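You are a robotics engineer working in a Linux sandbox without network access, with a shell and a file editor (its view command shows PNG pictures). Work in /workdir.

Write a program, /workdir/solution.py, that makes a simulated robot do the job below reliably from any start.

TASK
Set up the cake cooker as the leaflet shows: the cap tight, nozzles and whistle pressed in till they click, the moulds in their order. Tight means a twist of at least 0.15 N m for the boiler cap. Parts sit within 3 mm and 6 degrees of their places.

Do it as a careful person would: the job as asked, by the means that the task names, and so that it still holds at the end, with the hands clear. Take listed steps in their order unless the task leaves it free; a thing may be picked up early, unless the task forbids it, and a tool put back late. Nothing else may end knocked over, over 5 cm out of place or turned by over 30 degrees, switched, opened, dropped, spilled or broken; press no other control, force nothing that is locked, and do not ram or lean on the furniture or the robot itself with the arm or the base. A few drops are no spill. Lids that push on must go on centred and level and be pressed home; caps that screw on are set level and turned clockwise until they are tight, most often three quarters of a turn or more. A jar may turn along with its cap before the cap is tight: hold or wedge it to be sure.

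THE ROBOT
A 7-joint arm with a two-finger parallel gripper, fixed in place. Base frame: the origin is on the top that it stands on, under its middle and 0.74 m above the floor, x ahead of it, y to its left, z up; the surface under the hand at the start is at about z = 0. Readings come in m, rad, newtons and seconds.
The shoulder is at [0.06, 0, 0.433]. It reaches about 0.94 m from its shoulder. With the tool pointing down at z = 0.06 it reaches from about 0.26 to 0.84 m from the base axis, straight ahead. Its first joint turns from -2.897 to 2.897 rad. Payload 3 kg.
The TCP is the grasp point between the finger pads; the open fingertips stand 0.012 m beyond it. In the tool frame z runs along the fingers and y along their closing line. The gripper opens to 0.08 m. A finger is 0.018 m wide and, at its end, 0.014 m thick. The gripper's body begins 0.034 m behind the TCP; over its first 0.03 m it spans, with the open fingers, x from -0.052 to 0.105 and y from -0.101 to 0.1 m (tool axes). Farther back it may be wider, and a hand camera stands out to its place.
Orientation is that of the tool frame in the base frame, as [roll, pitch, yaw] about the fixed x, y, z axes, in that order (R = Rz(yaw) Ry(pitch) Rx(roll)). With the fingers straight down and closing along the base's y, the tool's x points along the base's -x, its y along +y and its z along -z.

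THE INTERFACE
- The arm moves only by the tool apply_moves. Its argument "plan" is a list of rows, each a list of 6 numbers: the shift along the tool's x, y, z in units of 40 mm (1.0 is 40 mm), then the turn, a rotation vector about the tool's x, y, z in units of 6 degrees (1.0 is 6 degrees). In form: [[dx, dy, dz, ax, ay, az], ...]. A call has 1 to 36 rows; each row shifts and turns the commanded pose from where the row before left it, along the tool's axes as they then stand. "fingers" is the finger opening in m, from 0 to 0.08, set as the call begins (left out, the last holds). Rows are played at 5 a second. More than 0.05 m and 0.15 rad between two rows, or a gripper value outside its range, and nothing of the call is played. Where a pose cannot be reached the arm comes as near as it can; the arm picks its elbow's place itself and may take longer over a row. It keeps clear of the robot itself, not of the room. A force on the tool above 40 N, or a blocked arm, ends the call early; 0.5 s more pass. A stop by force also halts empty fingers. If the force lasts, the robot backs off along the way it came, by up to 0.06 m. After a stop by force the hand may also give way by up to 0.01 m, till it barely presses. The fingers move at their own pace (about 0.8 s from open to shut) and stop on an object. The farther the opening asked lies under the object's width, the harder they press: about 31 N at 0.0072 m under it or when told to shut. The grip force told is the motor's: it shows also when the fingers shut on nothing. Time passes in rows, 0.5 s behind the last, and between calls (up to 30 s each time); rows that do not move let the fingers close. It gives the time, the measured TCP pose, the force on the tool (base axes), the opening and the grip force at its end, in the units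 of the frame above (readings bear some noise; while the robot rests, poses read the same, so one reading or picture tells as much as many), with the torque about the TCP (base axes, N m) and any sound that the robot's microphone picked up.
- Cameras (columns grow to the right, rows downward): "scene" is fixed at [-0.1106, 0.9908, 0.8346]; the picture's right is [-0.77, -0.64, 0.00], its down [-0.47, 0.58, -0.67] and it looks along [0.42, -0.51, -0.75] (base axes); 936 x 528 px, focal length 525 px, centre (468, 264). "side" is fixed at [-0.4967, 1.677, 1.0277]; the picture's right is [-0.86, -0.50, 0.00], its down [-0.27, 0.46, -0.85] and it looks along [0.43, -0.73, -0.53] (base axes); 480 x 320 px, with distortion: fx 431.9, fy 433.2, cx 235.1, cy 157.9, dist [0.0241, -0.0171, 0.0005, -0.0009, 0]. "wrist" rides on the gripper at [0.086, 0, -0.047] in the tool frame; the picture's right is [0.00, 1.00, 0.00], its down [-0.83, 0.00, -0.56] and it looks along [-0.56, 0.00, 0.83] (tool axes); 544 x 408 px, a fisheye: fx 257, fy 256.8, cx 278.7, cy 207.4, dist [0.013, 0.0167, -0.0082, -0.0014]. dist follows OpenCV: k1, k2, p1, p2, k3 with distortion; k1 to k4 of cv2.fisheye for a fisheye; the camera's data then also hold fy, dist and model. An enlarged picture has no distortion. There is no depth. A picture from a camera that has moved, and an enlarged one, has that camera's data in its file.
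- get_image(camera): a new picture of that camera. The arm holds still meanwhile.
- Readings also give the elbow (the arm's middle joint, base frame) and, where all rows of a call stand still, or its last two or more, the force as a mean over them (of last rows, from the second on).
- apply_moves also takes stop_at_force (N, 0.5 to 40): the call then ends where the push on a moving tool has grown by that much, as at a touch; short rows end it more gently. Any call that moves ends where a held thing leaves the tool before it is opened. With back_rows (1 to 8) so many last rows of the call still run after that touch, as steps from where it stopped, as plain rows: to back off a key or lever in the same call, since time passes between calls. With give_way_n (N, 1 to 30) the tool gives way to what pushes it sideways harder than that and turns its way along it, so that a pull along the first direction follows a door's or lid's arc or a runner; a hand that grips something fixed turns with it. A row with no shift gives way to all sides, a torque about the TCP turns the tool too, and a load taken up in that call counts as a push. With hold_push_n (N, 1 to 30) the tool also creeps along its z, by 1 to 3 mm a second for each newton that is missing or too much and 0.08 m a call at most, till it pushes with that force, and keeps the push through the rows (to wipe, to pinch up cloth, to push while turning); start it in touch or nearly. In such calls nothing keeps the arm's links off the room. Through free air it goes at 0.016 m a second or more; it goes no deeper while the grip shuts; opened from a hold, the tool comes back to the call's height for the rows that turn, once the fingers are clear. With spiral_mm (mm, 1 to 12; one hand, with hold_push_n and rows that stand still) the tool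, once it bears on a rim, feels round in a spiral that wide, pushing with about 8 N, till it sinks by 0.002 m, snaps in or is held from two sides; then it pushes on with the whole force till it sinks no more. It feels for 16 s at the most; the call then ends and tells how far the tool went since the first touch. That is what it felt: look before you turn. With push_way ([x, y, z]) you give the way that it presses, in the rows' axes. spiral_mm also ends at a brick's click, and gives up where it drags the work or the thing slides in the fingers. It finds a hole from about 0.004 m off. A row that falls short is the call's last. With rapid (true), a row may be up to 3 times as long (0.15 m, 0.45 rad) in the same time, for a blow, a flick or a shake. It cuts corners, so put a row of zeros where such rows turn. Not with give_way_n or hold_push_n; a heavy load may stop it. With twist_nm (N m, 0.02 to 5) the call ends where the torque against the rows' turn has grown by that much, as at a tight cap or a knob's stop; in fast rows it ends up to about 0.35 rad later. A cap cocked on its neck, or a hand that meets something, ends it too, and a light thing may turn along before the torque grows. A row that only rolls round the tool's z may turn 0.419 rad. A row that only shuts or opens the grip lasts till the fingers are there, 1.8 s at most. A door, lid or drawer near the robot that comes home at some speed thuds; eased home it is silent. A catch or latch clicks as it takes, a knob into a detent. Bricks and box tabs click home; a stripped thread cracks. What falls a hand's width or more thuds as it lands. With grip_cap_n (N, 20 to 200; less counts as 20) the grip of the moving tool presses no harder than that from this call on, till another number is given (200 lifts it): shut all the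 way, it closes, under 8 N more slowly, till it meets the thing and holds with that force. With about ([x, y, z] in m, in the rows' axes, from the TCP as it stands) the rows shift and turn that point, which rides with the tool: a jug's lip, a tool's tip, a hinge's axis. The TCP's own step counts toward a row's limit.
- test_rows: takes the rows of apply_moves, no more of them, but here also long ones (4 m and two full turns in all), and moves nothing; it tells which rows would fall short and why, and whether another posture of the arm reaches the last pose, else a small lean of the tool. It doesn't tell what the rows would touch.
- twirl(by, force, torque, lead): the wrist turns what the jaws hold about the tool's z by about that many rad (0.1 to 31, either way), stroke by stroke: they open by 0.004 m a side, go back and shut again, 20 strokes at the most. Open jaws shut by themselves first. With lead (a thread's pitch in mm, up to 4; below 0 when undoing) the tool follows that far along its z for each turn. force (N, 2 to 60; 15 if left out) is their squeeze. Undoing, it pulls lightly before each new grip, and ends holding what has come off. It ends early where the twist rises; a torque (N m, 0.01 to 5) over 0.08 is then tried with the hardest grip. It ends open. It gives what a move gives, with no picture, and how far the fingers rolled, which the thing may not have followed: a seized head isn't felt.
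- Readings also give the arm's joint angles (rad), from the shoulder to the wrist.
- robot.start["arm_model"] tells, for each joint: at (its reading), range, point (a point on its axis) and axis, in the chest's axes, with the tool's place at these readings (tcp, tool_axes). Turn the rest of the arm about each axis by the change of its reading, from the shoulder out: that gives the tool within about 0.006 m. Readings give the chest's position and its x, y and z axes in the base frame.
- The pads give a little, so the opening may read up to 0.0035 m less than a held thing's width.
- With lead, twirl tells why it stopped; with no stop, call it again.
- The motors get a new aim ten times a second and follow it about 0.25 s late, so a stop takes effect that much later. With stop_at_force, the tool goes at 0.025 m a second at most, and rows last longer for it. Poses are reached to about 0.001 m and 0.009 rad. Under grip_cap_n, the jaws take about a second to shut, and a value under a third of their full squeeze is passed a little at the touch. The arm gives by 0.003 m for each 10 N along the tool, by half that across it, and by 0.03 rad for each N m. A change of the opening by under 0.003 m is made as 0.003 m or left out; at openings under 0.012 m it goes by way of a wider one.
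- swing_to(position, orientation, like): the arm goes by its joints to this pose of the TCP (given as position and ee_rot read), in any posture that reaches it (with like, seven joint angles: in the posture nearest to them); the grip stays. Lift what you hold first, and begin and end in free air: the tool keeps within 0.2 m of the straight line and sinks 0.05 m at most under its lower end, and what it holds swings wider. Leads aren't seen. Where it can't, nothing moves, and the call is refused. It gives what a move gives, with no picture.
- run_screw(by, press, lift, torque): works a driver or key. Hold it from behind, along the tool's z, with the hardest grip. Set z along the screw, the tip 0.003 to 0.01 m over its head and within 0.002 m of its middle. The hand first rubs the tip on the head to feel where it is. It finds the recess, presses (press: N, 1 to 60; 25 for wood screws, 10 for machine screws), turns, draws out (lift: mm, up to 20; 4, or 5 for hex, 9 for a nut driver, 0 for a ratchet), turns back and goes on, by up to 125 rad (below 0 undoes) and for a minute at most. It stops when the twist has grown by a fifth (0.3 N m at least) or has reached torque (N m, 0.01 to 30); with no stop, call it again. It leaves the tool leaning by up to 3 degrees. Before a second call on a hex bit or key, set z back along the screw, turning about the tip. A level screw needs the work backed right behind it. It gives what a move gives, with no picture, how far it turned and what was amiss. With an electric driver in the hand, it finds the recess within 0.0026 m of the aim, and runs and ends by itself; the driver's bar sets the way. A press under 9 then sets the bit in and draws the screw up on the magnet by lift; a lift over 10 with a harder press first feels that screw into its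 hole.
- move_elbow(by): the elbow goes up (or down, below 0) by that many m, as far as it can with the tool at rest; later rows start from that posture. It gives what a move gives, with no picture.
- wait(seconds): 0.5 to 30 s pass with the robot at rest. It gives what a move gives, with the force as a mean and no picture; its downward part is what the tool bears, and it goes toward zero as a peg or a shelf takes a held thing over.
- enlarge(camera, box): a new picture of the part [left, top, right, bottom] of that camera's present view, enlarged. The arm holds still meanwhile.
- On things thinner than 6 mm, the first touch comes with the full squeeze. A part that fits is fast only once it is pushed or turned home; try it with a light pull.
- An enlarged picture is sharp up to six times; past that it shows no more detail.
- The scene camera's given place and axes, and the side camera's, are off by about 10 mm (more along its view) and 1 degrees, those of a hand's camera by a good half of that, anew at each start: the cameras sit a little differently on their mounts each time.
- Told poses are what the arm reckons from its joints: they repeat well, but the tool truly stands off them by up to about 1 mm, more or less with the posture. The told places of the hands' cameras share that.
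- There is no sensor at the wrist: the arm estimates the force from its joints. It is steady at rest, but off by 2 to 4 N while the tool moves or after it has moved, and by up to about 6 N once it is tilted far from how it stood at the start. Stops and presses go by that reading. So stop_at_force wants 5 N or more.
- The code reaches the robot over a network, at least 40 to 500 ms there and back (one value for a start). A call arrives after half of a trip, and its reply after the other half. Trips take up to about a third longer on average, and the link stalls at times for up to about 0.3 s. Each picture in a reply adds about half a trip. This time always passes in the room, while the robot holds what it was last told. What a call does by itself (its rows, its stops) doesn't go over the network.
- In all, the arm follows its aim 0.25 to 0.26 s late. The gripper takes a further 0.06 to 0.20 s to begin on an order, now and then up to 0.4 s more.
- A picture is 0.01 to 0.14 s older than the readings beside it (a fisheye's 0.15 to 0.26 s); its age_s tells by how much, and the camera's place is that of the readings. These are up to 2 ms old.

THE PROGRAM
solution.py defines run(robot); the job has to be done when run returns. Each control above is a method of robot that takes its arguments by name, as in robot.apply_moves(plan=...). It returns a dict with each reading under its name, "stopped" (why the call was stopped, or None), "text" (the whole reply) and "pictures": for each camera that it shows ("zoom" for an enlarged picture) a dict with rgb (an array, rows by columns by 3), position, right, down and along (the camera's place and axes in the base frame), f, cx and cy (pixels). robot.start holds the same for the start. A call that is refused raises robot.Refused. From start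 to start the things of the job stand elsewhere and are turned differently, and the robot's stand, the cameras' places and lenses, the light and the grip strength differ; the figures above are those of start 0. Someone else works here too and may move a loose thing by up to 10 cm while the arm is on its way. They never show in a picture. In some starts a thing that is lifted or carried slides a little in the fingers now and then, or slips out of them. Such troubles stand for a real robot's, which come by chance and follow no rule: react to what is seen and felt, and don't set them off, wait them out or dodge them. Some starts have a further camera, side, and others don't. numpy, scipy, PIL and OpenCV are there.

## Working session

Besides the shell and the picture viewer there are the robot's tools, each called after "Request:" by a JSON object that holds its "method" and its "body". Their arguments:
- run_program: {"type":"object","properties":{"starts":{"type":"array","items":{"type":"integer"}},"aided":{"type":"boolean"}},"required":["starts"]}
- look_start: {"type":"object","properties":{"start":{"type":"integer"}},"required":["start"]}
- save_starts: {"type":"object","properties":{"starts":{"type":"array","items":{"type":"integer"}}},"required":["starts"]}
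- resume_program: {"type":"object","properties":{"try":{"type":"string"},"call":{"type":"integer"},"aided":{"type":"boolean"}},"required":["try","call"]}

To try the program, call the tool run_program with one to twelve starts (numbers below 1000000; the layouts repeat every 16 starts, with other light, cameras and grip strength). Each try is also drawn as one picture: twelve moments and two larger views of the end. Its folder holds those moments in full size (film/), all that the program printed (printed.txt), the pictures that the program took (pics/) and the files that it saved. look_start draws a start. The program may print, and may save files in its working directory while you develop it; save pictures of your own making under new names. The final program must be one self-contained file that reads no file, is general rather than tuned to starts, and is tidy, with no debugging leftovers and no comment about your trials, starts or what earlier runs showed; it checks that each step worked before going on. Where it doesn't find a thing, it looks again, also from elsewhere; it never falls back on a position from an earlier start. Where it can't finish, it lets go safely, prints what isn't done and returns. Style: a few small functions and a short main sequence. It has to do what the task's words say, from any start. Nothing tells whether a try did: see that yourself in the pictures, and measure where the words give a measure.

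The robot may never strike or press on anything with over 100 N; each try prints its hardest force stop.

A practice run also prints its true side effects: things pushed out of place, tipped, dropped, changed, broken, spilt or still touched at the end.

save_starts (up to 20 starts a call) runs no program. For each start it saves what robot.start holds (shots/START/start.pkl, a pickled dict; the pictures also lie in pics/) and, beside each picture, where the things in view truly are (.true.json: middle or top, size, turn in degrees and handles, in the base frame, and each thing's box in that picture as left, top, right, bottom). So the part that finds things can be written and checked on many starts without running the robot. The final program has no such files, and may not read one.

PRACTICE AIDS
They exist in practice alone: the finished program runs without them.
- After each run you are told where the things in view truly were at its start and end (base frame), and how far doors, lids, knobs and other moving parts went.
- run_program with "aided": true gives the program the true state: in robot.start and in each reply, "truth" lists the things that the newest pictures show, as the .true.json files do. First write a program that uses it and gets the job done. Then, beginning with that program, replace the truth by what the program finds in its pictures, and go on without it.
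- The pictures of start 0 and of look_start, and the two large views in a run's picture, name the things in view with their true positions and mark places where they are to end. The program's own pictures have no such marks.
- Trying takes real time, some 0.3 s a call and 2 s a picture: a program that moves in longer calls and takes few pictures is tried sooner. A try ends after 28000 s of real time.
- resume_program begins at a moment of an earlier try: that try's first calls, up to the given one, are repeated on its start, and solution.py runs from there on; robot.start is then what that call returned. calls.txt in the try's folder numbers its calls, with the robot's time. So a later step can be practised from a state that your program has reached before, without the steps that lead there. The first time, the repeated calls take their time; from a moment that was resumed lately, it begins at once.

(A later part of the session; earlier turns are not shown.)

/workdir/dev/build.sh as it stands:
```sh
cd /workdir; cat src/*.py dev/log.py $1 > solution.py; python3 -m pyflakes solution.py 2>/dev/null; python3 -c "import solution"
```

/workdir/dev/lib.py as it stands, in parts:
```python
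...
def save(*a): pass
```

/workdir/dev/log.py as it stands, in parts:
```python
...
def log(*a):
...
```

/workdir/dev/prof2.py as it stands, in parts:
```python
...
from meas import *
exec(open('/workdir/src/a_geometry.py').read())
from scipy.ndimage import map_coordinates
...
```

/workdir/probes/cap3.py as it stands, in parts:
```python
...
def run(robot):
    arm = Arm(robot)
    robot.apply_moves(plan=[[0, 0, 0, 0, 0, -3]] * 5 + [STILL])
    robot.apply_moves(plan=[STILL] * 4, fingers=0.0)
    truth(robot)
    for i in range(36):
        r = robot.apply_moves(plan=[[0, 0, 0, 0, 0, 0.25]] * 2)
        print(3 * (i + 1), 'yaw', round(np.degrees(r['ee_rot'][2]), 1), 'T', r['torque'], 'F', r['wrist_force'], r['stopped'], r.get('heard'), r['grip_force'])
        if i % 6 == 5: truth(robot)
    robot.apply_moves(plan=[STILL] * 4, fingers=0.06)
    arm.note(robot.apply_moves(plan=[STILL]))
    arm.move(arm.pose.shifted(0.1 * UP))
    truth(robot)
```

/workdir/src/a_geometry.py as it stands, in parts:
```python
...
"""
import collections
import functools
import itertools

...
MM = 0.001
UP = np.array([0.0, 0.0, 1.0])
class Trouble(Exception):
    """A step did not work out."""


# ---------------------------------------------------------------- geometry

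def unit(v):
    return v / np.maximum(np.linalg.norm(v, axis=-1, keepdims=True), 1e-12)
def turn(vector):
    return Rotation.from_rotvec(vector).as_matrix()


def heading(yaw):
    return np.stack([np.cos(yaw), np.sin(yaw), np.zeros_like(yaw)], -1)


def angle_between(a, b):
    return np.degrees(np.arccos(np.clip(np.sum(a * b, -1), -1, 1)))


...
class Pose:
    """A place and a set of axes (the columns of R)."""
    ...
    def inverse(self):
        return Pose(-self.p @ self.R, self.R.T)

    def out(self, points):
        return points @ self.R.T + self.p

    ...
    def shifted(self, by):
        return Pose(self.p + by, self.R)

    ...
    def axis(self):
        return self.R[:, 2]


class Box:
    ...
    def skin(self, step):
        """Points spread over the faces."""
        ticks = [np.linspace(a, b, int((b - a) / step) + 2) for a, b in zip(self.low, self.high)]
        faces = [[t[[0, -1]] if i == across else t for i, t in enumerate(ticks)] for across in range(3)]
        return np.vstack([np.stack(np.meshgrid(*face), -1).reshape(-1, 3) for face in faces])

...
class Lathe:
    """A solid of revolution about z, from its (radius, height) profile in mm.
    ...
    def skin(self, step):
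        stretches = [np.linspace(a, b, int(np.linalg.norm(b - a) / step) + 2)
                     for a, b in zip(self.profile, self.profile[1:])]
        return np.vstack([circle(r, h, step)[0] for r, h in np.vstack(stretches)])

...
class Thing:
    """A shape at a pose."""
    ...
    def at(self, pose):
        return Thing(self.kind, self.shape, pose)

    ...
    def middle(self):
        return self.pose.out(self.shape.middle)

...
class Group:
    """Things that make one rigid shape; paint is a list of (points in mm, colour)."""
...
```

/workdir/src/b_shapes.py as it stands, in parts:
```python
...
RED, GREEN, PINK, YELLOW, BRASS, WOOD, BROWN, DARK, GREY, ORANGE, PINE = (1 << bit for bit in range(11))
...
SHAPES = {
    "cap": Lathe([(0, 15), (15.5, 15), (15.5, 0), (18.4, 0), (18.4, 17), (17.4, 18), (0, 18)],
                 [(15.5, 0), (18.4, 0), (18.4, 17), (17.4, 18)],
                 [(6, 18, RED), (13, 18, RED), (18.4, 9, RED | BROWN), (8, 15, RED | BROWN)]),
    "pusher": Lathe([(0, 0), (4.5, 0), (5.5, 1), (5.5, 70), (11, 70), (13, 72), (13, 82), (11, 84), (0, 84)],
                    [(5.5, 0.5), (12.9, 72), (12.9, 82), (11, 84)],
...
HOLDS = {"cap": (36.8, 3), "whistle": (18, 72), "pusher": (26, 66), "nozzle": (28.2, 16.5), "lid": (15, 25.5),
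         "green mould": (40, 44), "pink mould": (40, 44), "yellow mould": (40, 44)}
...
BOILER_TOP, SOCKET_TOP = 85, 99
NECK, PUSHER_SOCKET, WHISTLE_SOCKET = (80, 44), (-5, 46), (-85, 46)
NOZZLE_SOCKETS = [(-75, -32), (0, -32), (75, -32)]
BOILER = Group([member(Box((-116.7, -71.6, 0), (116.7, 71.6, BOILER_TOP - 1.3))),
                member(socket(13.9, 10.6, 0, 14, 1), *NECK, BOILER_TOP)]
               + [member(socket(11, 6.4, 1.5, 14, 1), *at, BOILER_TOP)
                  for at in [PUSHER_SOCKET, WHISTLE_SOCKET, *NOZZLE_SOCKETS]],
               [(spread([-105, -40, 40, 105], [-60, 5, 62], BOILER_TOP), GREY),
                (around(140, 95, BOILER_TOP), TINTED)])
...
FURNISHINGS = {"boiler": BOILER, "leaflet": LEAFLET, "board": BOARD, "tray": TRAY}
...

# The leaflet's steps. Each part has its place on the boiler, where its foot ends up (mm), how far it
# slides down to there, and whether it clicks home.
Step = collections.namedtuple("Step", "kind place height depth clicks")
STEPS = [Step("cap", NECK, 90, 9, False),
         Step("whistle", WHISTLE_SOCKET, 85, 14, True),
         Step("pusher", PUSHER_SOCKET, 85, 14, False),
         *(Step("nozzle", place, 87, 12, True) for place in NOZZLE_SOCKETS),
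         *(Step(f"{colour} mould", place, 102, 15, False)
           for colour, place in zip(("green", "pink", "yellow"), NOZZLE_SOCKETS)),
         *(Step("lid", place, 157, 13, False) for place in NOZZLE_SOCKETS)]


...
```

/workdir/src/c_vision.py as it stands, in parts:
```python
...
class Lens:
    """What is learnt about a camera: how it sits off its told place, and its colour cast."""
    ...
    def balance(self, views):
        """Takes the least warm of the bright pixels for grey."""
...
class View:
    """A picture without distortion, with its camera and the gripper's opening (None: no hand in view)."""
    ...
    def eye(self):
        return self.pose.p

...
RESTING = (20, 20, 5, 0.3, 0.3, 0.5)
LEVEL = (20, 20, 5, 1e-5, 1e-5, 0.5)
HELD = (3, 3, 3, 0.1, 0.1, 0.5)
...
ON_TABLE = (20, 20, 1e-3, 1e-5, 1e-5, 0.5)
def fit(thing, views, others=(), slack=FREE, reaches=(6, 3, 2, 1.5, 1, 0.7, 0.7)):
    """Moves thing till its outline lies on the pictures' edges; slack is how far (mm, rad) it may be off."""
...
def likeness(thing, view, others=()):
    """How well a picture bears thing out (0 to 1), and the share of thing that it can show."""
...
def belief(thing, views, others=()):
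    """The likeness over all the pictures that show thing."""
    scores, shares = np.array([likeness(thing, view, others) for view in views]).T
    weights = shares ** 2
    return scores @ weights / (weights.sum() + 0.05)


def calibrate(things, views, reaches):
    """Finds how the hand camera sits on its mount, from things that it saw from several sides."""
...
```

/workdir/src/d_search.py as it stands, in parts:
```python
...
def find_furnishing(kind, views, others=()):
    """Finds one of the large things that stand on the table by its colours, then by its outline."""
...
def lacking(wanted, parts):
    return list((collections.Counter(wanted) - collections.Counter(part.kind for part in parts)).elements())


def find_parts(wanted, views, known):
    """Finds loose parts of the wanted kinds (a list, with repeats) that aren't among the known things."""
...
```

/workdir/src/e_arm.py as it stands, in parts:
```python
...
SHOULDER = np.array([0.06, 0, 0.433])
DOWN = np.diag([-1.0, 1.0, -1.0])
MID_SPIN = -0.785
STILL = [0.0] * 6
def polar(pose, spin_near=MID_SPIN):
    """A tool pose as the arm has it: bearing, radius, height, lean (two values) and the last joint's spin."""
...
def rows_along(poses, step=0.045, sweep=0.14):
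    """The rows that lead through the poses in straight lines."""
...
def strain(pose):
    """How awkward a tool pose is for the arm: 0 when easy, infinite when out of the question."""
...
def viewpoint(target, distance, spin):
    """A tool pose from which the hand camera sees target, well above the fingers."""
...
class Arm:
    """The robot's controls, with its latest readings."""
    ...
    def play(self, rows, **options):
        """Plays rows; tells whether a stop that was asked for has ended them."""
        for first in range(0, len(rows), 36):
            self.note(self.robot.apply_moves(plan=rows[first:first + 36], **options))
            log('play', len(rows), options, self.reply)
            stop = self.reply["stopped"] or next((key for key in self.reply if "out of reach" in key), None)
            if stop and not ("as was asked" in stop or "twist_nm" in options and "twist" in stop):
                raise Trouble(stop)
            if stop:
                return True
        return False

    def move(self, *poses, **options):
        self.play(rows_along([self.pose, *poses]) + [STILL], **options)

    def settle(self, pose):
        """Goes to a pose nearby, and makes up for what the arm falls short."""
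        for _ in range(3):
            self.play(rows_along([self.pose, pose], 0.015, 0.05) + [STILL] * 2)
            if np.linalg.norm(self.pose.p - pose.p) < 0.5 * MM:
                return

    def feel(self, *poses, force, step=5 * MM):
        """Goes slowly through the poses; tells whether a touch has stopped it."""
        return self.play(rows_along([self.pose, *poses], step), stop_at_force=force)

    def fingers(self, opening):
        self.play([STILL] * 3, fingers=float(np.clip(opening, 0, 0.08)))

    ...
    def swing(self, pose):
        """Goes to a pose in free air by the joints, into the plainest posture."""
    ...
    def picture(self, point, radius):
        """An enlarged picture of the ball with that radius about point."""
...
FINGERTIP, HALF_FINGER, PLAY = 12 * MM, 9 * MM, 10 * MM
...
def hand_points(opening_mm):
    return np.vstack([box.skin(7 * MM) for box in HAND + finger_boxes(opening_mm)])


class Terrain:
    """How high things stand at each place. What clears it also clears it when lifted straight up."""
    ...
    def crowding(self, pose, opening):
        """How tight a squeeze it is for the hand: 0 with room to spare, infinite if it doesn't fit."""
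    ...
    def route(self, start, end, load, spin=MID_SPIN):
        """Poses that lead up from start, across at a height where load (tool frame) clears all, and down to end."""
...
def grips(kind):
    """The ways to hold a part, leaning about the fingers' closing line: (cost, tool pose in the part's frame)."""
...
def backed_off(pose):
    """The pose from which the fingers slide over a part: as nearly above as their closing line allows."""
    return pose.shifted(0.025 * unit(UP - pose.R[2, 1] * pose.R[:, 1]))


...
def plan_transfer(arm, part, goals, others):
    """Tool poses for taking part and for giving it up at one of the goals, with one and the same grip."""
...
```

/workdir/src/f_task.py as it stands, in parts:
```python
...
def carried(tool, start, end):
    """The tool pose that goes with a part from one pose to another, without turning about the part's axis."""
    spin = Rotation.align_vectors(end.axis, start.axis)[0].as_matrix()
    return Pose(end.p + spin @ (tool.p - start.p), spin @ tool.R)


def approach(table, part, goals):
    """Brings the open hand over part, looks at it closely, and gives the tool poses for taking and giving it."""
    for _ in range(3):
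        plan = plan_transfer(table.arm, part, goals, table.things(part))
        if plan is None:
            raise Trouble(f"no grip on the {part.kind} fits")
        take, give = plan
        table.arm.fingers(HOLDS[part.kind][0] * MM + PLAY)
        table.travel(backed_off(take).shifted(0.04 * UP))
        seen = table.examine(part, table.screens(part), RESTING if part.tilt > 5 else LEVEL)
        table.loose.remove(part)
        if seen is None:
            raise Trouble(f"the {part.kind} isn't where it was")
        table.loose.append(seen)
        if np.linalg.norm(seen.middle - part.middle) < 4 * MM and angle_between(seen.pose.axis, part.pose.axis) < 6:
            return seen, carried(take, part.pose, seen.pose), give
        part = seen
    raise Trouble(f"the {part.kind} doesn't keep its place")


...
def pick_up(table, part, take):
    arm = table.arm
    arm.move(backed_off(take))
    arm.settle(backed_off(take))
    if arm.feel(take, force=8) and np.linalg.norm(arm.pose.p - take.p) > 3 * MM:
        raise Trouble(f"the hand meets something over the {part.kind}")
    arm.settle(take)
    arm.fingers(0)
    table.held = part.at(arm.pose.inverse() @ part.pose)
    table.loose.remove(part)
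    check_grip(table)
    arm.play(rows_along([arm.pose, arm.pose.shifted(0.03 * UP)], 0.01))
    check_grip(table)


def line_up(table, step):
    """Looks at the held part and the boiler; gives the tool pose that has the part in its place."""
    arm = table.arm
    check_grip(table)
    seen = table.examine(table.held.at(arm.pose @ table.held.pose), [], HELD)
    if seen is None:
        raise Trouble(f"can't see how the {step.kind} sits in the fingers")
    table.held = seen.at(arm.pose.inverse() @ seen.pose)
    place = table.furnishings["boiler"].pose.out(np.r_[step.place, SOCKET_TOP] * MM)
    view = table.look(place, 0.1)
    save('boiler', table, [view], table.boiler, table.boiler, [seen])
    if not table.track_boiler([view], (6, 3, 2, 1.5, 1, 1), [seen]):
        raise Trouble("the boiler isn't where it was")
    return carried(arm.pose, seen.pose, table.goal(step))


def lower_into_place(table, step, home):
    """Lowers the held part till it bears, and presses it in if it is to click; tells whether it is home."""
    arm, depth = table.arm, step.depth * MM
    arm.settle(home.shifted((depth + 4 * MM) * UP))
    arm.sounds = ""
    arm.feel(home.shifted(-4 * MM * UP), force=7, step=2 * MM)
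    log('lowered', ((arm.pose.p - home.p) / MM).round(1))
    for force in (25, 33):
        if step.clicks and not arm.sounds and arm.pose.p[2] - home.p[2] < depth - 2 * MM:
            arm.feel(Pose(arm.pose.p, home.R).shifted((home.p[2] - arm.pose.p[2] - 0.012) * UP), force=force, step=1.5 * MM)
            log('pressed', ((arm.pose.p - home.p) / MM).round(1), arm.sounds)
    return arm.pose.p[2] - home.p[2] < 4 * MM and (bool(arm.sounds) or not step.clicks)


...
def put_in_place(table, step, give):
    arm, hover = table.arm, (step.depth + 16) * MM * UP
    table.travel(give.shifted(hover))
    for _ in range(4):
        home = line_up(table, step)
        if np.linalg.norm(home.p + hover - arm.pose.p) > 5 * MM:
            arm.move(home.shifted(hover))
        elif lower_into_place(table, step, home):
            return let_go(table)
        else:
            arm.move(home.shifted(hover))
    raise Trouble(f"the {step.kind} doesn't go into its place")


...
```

```bash
cd /workdir && python3 - <<'EOF'
s=open('src/b_shapes.py').read()
s=s.replace('''Lathe([(0, 15), (15.5, 15), (15.5, 0), (18.4, 0), (18.4, 17), (17.4, 18), (0, 18)],
                 [(15.5, 0), (18.4, 0), (18.4, 17), (17.4, 18)],
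                 [(6, 18, RED), (13, 18, RED), (18.4, 9, RED | BROWN), (8, 15, RED | BROWN)]),''','''Lathe([(0, 15), (15.5, 15), (15.5, 0), (18.8, 0), (18.8, 17), (17.6, 18), (0, 18)],
                 [(15.5, 0), (18.8, 0), (18.8, 17), (17.6, 18)],
                 [(6, 18, RED), (13, 18, RED), (18.8, 9, RED | BROWN), (8, 15, RED | BROWN)]),''')
s=s.replace('''# The leaflet's steps. Each part has its place on the boiler, where its foot ends up (mm), how far it
# slides down to there, and whether it clicks home.
Step = collections.namedtuple("Step", "kind place height depth clicks")
STEPS = [Step("cap", NECK, 90, 9, False),
         Step("whistle", WHISTLE_SOCKET, 85, 14, True),
         Step("pusher", PUSHER_SOCKET, 85, 14, False),
         *(Step("nozzle", place, 87, 12, True) for place in NOZZLE_SOCKETS),
         *(Step(f"{colour} mould", place, 102, 15, False)
           for colour, place in zip(("green", "pink", "yellow"), NOZZLE_SOCKETS)),
         *(Step("lid", place, 157, 13, False) for place in NOZZLE_SOCKETS)]
''','''# The leaflet's steps. Each part has its place on the boiler, the height to which its foot is lowered (mm),
# how far it slides down to there, and how it is fastened.
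Step = collections.namedtuple("Step", "kind place height depth fastening")
STEPS = [Step("cap", NECK, 93, 6, "thread"),
         Step("whistle", WHISTLE_SOCKET, 85, 14, "click"),
         Step("pusher", PUSHER_SOCKET, 85, 14, None),
         *(Step("nozzle", place, 87, 12, "click") for place in NOZZLE_SOCKETS),
         *(Step(f"{colour} mould", place, 102, 15, None)
           for colour, place in zip(("green", "pink", "yellow"), NOZZLE_SOCKETS)),
         *(Step("lid", place, 157, 13, None) for place in NOZZLE_SOCKETS)]
THREAD_PITCH, THREAD_LENGTH, TIGHT_TWIST = 3 * MM, 6 * MM, 0.27
''')
open('src/b_shapes.py','w').write(s)

s=open('src/e_arm.py').read()
s=s.replace('''            if stop and not ("as was asked" in stop or "twist_nm" in options and "twist" in stop):
''','''            if stop and "asked" not in stop:
''')
s+='''

def plan_stroke(arm, cap, others):
    """The tool poses of the easiest clockwise quarter turn of the cap."""
    terrain, opening = Terrain(others, cap.p), HOLDS["cap"][0] * MM + PLAY
    strokes = []
    for cost, grip in grips("cap"):
        ring = [Pose(cap.p - THREAD_LENGTH * UP, turn(-around * UP)) @ grip for around in np.radians(np.arange(0, 360, 15))]
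        costs = [strain(tool) + terrain.crowding(tool, opening) for tool in ring]
        strokes += [(cost + max((costs * 2)[first:first + 7]), (ring * 2)[first:first + 7]) for first in range(24)]
    for cost, stroke in sorted(strokes, key=lambda option: option[0])[:60]:
        way = terrain.route(arm.pose, stroke[0], hand_points(round(opening / MM)), arm.spin)
        if cost < np.inf and arm.reaches(way + stroke):
            log('stroke', round(cost, 2), polar(stroke[0]).round(2), polar(stroke[-1]).round(2))
            return [pose.shifted(THREAD_LENGTH * UP) for pose in stroke]
    raise Trouble("there is no room for turning the cap")
'''
open('src/e_arm.py','w').write(s)
EOF
cat > src/f_table.py <<'EOF'


# ---------------------------------------------------------------- keeping track of the table

class Table:
    """What is known of the things on the table, and the looking that keeps it up to date."""

    def __init__(self, arm):
        self.arm, self.lens = arm, Lens()
        self.furnishings, self.loose, self.mounted = {}, [], {}
        self.held = self.taken_at = None

    @property
    def boiler(self):
        """The boiler together with the parts that are on it."""
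        return Thing("boiler", Group(BOILER.members + list(self.mounted.values()), BOILER.paint),
                     self.furnishings["boiler"].pose)

    def things(self, but=None):
        fixed = [self.boiler if kind == "boiler" else thing for kind, thing in self.furnishings.items() if kind != but]
        return fixed + [part for part in self.loose if part is not but]

    def screens(self, but=None):
        """The things that may hide others."""
        return [thing for thing in self.things(but) if thing.kind not in ("board", "tray")]

    def goal(self, step):
        return Pose(self.furnishings["boiler"].pose.out(np.r_[step.place, step.height] * MM), np.eye(3))

    def mount(self, step, pose):
        self.mounted[step] = Thing(step.kind, SHAPES[step.kind], self.furnishings["boiler"].pose.inverse() @ pose)

    def look(self, point, radius):
        return View(self.arm.picture(point, radius), self.lens, self.arm.opening)

    def way_to(self, pose):
        load = hand_points(round(self.arm.opening / MM))
        if self.held:
            load = np.vstack([load, self.held.skin(7 * MM)])
        return Terrain(self.things()).route(self.arm.pose, pose, load, self.arm.spin)

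    def travel(self, pose):
        way = self.way_to(pose)
        for leg in (way[:1], way[1:-1], way[-1:]):
            if np.linalg.norm(leg[-1].p - self.arm.pose.p) > 2 * MM or len(leg) > 1:
                self.arm.move(*leg)

    def views_of(self, target, distance, spins):
        """Pictures of the place about target, from those of several sides that the arm reaches."""
        views = []
        for spin in sorted(spins, reverse=bool(self.arm.spin > MID_SPIN)):
            pose = viewpoint(target, distance, spin)
            if self.arm.reaches(self.way_to(pose)):
                self.travel(pose)
                views.append(self.look(target, 0.6 * distance))
        return views

    def sweep(self, bearings):
        """Pictures from high up, which need no knowledge of the table."""
        views = []
        for bearing in bearings:
            target = SHOULDER * [1, 1, 0] + 0.45 * heading(bearing)
            self.arm.swing(viewpoint(target, 0.47, -150))
            self.arm.play([STILL])
            views.append(self.look(target, 0.3))
        return views

    def find_again(self, kind, views):
        thing = find_furnishing(kind, views, self.screens(kind))
        log(kind, thing.pose.p.round(4), np.degrees(np.arctan2(thing.pose.R[1, 0], thing.pose.R[0, 0])).round(1), round(belief(thing, views, self.screens(kind)), 2))
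        if belief(thing, views, self.screens(kind)) > 0.25:
            self.furnishings[kind] = thing

    def first_look(self):
        """Finds the large things, learns how the camera sits, and then finds the parts."""
        scene, views = self.arm.robot.start["pictures"]["scene"], []
        centre = polar(Pose(scene["position"] - scene["along"] * scene["position"][2] / scene["along"][2], DOWN))[0]
        self.arm.fingers(0.08)
        for bearings in (centre + np.array([-0.8, -0.2, 0.4]), np.linspace(1.8, -1.8, 7)):
            views += self.sweep(bearings)
            self.lens.balance(views)
            for reaches in ((25, 15, 8, 4, 3, 2), (8, 4, 2, 1.5)):
                calibrate([find_furnishing("boiler", views)], views, reaches)
            for kind in FURNISHINGS:
                self.find_again(kind, views)
            if len(self.furnishings) == len(FURNISHINGS):
                break
        else:
            raise Trouble(f"can't find the {lacking(list(FURNISHINGS), self.furnishings.values())[0]}")
        for kind, distance, spins in (("board", 0.32, (-170, -50, 70)), ("boiler", 0.26, (-170, -80, 10, 90)),
                                      ("tray", 0.33, (-170, -20))):
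            views += self.views_of(self.furnishings[kind].middle * [1, 1, 1.5], distance, spins)
        boiler, board = calibrate([self.furnishings["boiler"], self.furnishings["board"]], views, (5, 3, 2, 1.5, 1, 1))
        self.furnishings.update(boiler=boiler, board=board)
        log('lens', (self.lens.offset.p / MM).round(1), np.degrees(Rotation.from_matrix(self.lens.offset.R).as_rotvec()).round(2), boiler.pose.p.round(4))
        self.take_stock(views)

    def take_stock(self, views):
        """Forgets the parts that the pictures don't bear out, and looks in them for those that lack."""
        save('stock', self, views)
        self.loose = [part for part in self.loose if not refuted(part, views, self.screens(part))]
        needed = lacking([step.kind for step in STEPS if step not in self.mounted], self.loose)
        found = find_parts(needed, views, self.things())
        self.loose += found
        for part in found: log('found', part.kind, part.middle.round(4), round(part.tilt), round(part.score, 2))
        if len(found) < len(needed): log('LACKING', lacking(needed, found))

    def look_about(self, place):
        """Looks at a place from several sides, and brings all that is known of it up to date."""
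        self.arm.fingers(0.08)
        views = self.views_of(place * [1, 1, 0] + 0.04 * UP, 0.32, (-170, -50, 70))
        if not views:
            return
        self.track_boiler(views, (10, 5, 3, 2, 1))
        for kind, thing in self.furnishings.items():
            if refuted(self.boiler if kind == "boiler" else thing, views, self.screens(kind), 0.2):
                self.find_again(kind, views)
        for step in [step for step in self.mounted if not step.fastening]:
            self.verify(step, views)
        self.take_stock(views)

    def verify(self, step, views):
        """Takes a part off the list of mounted ones if the pictures show that it isn't in its place."""
        kept = self.mounted.pop(step)
        part, screens = kept.at(self.goal(step)), self.screens()
        seen = fit(part, views, screens, HELD, (4, 2, 1.5, 1, 1))
        log('verify', step.kind, ((seen.pose.p - part.pose.p) / MM).round(1), round(seen.tilt, 1), round(belief(seen, views, screens), 2), round(exposure(part, views, screens), 2))
        if belief(seen, views, screens) > 0.5 and exposure(part, views, screens) > 0.5 and not in_place(seen, part.pose):
            self.loose.append(seen)
        elif not refuted(seen, views, screens):
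            self.mounted[step] = kept

    def track_boiler(self, views, reaches, held=()):
        screens = self.screens("boiler") + list(held)
        boiler = fit(self.boiler, views, screens, ON_TABLE, reaches)
        log('boiler', ((boiler.pose.p - self.boiler.pose.p) / MM).round(2), round(belief(boiler, views, screens), 2))
        if belief(boiler, views, screens) < 0.35:
            return False
        self.furnishings["boiler"] = self.furnishings["boiler"].at(boiler.pose)
        return True

    def next_part(self, kind):
        """A loose part of that kind; searches the table for one where none is known."""
        tray, board, boiler = (self.furnishings[name].pose for name in ("tray", "board", "boiler"))
        places = [board.p, boiler.p, tray.p] + [pose.p + 0.2 * heading(bearing) for pose in (board, tray)
                                                for bearing in np.arange(4) * np.pi / 2]
        while not any(part.kind == kind for part in self.loose):
            if not places:
                raise Lost(f"can't find a {kind}")
            self.look_about(places.pop(0))
        return min((part for part in self.loose if part.kind == kind), key=lambda part: np.linalg.norm(part.middle - boiler.p))

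    def examine(self, part, screens, slack=RESTING):
        """The part as a close picture shows it, or None if it isn't about there."""
        view = self.look(part.middle, part.shape.reach + 0.025)
        seen = fit(part, [view], screens, slack)
        if belief(seen, [view], screens) < 0.5:
            wide = fit(part, [view], screens, slack, (15, 6, 3, 2, 1.5, 1, 0.7))
            seen = max(seen, wide, key=lambda thing: belief(thing, [view], screens))
        save('examine', self, [view], part, seen, screens)
        log('examine', part.kind, ((seen.middle - part.middle) / MM).round(2), 'tilt', round(part.tilt, 1), round(seen.tilt, 1), 'belief', round(belief(seen, [view], screens), 2))
        return seen if belief(seen, [view], screens) > 0.35 else None


def exposure(thing, views, screens):
    """In how many whole pictures thing shows, all told."""
    return sum(likeness(thing, view, screens)[1] ** 2 for view in views)


def refuted(thing, views, screens, least=0.4):
    return exposure(thing, views, screens) > 0.5 and belief(fit(thing, views, screens, LEVEL, (3, 2)), views, screens) < least


def in_place(part, goal):
    return np.linalg.norm(part.pose.p - goal.p) < 3 * MM and part.tilt < 5
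EOF
cat > src/g_task.py <<'EOF'


# ---------------------------------------------------------------- handling the parts

def carried(tool, start, end):
    """The tool pose that goes with a part from one pose to another, without turning about the part's axis."""
    spin = Rotation.align_vectors(end.axis, start.axis)[0].as_matrix()
    return Pose(end.p + spin @ (tool.p - start.p), spin @ tool.R)


def approach(table, part, goals):
    """Brings the open hand over part, looks at it closely, and gives the tool poses for taking and giving it."""
    for _ in range(3):
        plan = plan_transfer(table.arm, part, goals, table.things(part))
        if plan is None:
            raise Trouble(f"no grip on the {part.kind} fits")
        take, give = plan
        table.arm.fingers(HOLDS[part.kind][0] * MM + PLAY)
        table.travel(backed_off(take).shifted(0.04 * UP))
        seen = table.examine(part, table.screens(part), RESTING if part.tilt > 5 else LEVEL)
        table.loose.remove(part)
        if seen is None:
            raise Trouble(f"the {part.kind} isn't where it was")
        table.loose.append(seen)
        if np.linalg.norm(seen.middle - part.middle) < 4 * MM and angle_between(seen.pose.axis, part.pose.axis) < 6:
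            return seen, carried(take, part.pose, seen.pose), give
        part = seen
    raise Trouble(f"the {part.kind} doesn't keep its place")


def check_grip(arm, kind):
    if not -4 * MM < arm.opening - HOLDS[kind][0] * MM < 2.5 * MM:
        raise Trouble(f"the {kind} isn't in the fingers as it should be")


def reach_down(arm, pose):
    """Slides the open fingers over a part, ready to stop at a touch."""
    arm.move(backed_off(pose))
    arm.settle(backed_off(pose))
    if arm.feel(pose, force=8) and np.linalg.norm(arm.pose.p - pose.p) > 3 * MM:
        raise Trouble("the hand meets something")
    arm.settle(pose)


def pick_up(table, part, take):
    arm = table.arm
    reach_down(arm, take)
    arm.fingers(0)
    table.loose.remove(part)
    check_grip(arm, part.kind)
    table.held, table.taken_at = part.at(arm.pose.inverse() @ part.pose), arm.pose
    arm.play(rows_along([arm.pose, arm.pose.shifted(0.03 * UP)], 0.01))
    check_grip(arm, part.kind)


def let_go(table):
    arm = table.arm
    arm.fingers(arm.opening + PLAY)
    table.held = None
    arm.move(backed_off(arm.pose), backed_off(arm.pose).shifted(0.035 * UP))


def put_down(table, pose):
    """Lowers the held part till it bears, about at that tool pose, and lets go of it."""
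    table.travel(pose.shifted(0.035 * UP))
    table.arm.feel(pose.shifted(-6 * MM * UP), force=6, step=3 * MM)
    let_go(table)


def line_up(table, step):
    """Looks at the held part and the boiler; gives the tool pose that has the part in its place."""
    arm = table.arm
    check_grip(arm, step.kind)
    seen = table.examine(table.held.at(arm.pose @ table.held.pose), [], HELD)
    if seen is None:
        raise Trouble(f"can't see how the {step.kind} sits in the fingers")
    table.held = seen.at(arm.pose.inverse() @ seen.pose)
    view = table.look(table.furnishings["boiler"].pose.out(np.r_[step.place, SOCKET_TOP] * MM), 0.1)
    save('boiler', table, [view], table.boiler, table.boiler, [seen])
    if not table.track_boiler([view], (6, 3, 2, 1.5, 1, 1), [seen]):
        raise Trouble("the boiler isn't where it was")
    return carried(arm.pose, seen.pose, table.goal(step))


def lower_into_place(arm, step, home):
    """Lowers the held part till it bears, and presses it in if it is to click; tells whether it is home."""
    depth = step.depth * MM
    arm.settle(home.shifted((depth + 4 * MM) * UP))
    arm.sounds = ""
    arm.feel(home.shifted(-5 * MM * UP), force=7, step=2 * MM)
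    log('lowered', ((arm.pose.p - home.p) / MM).round(1))
    for force in (25, 33):
        if step.fastening == "click" and not arm.sounds and arm.pose.p[2] - home.p[2] < depth + 2 * MM:
            arm.feel(Pose(arm.pose.p, home.R).shifted((home.p[2] - arm.pose.p[2] - 0.012) * UP), force=force, step=1.5 * MM)
            log('pressed', ((arm.pose.p - home.p) / MM).round(1), arm.sounds)
    return arm.pose.p[2] - home.p[2] < 3.5 * MM and (bool(arm.sounds) or step.fastening != "click")


def put_in_place(table, step, give):
    arm, hover = table.arm, (step.depth + 16) * MM * UP
    table.travel(give.shifted(hover + 0.025 * UP))
    for _ in range(7):
        home = line_up(table, step)
        if np.linalg.norm(home.p + hover - arm.pose.p) < 5 * MM and lower_into_place(arm, step, home):
            return let_go(table)
        arm.move(home.shifted(hover))
    raise Trouble(f"the {step.kind} doesn't go into its place")


def tighten(table, step):
    """Turns the cap down stroke by stroke, till two strokes running have met the twist at once."""
    arm, opening = table.arm, HOLDS["cap"][0] * MM + PLAY
    stroke, turned, firm = plan_stroke(arm, table.goal(step), table.things()), 0.0, 0

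    def sunk(pose, turns):
        return pose.shifted(-min(turns * THREAD_PITCH, THREAD_LENGTH) * UP)

    table.travel(backed_off(stroke[0]))
    reach_down(arm, stroke[0])
    while turned < 3.5:
        arm.fingers(0)
        check_grip(arm, "cap")
        start = arm.pose
        way = [sunk(pose, turned + i / 24) for i, pose in enumerate(stroke)]
        stopped = arm.play(rows_along([start, *way[1:]], sweep=0.03 if firm else 0.1), twist_nm=TIGHT_TWIST)
        gained = Rotation.from_matrix(start.R.T @ arm.pose.R).magnitude() / (2 * np.pi)
        turned, firm = turned + gained, (firm + 1 if stopped and (gained < 0.1 or not firm) else int(stopped))
        log('stroke', stopped, round(gained * 360), round(turned, 2), firm, arm.reply['torque'], arm.reply['grip_force'], arm.reply['stopped'])
        if firm >= 2 and turned > 1.5:
            let_go(table)
            return table.mount(step, sunk(table.goal(step), turned))
        if firm >= 4:
            break
        arm.fingers(opening)
        arm.move(*[sunk(pose, turned) for pose in stroke[:int(gained * 24) + 1][::-1]])
        arm.settle(sunk(stroke[0], turned))
    raise Trouble("the cap doesn't get tight")


def carry_out(table, step):
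    part, take, give = approach(table, table.next_part(step.kind), [table.goal(step)])
    pick_up(table, part, take)
    put_in_place(table, step, give)
    if step.fastening == "thread":
        tighten(table, step)
        return table.look_about(table.boiler.middle)
    seen = table.examine(part.at(table.goal(step)), table.screens(), HELD)
    table.mount(step, table.goal(step))
    if seen is None or not in_place(seen, table.goal(step)):
        raise Trouble(f"the {step.kind} doesn't seem to sit well")


def free_hand(table):
    """Puts back what is still in the fingers, and lifts the hand clear."""
    table.arm.play([STILL])
    if table.held and table.arm.opening > 5 * MM:
        put_down(table, table.taken_at)
    else:
        let_go(table)


def assemble(table):
    """Works through the steps, and looks again after every setback and at the end."""
    doubts, setbacks = [], 0
    while doubts or len(table.mounted) < len(STEPS):
        try:
            if doubts:
                free_hand(table)
                table.look_about(doubts[-1])
                doubts.pop()
                continue
            step = next(step for step in STEPS if step not in table.mounted)
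            log('STEP', step.kind, 't', table.arm.reply['t'], 'cpu', round(time.process_time()))
            carry_out(table, step)
            if len(table.mounted) == len(STEPS):
                table.look_about(table.boiler.middle)
        except Trouble as trouble:
            log('TROUBLE', trouble, table.arm.pose.p.round(3), 't', table.arm.reply['t'])
            setbacks += 1
            if setbacks > 20 or isinstance(trouble, Lost):
                raise
            doubts = [table.arm.pose.p]


def run(robot):
    table = Table(Arm(robot))
    try:
        table.first_look()
        assemble(table)
    except Trouble as trouble:
        print(f"Gave up: {trouble}. Not done:", ", ".join(step.kind for step in STEPS if step not in table.mounted))
        with contextlib.suppress(Trouble):
            free_hand(table)
    else:
        print("The cake cooker is set up.")
EOF
mv src/f_task.py dev/old_f_task.py
python3 - <<'EOF'
s=open('/workdir/src/a_geometry.py').read()
s=s.replace("import collections\n","import collections\nimport contextlib\n")
s=s.replace('''    """A step did not work out."""
''','''    """A step did not work out."""


class Lost(Trouble):
    """A part is nowhere to be seen."""
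''')
open('/workdir/src/a_geometry.py','w').write(s)
EOF
sh dev/build.sh
```

```text
(no output)
```

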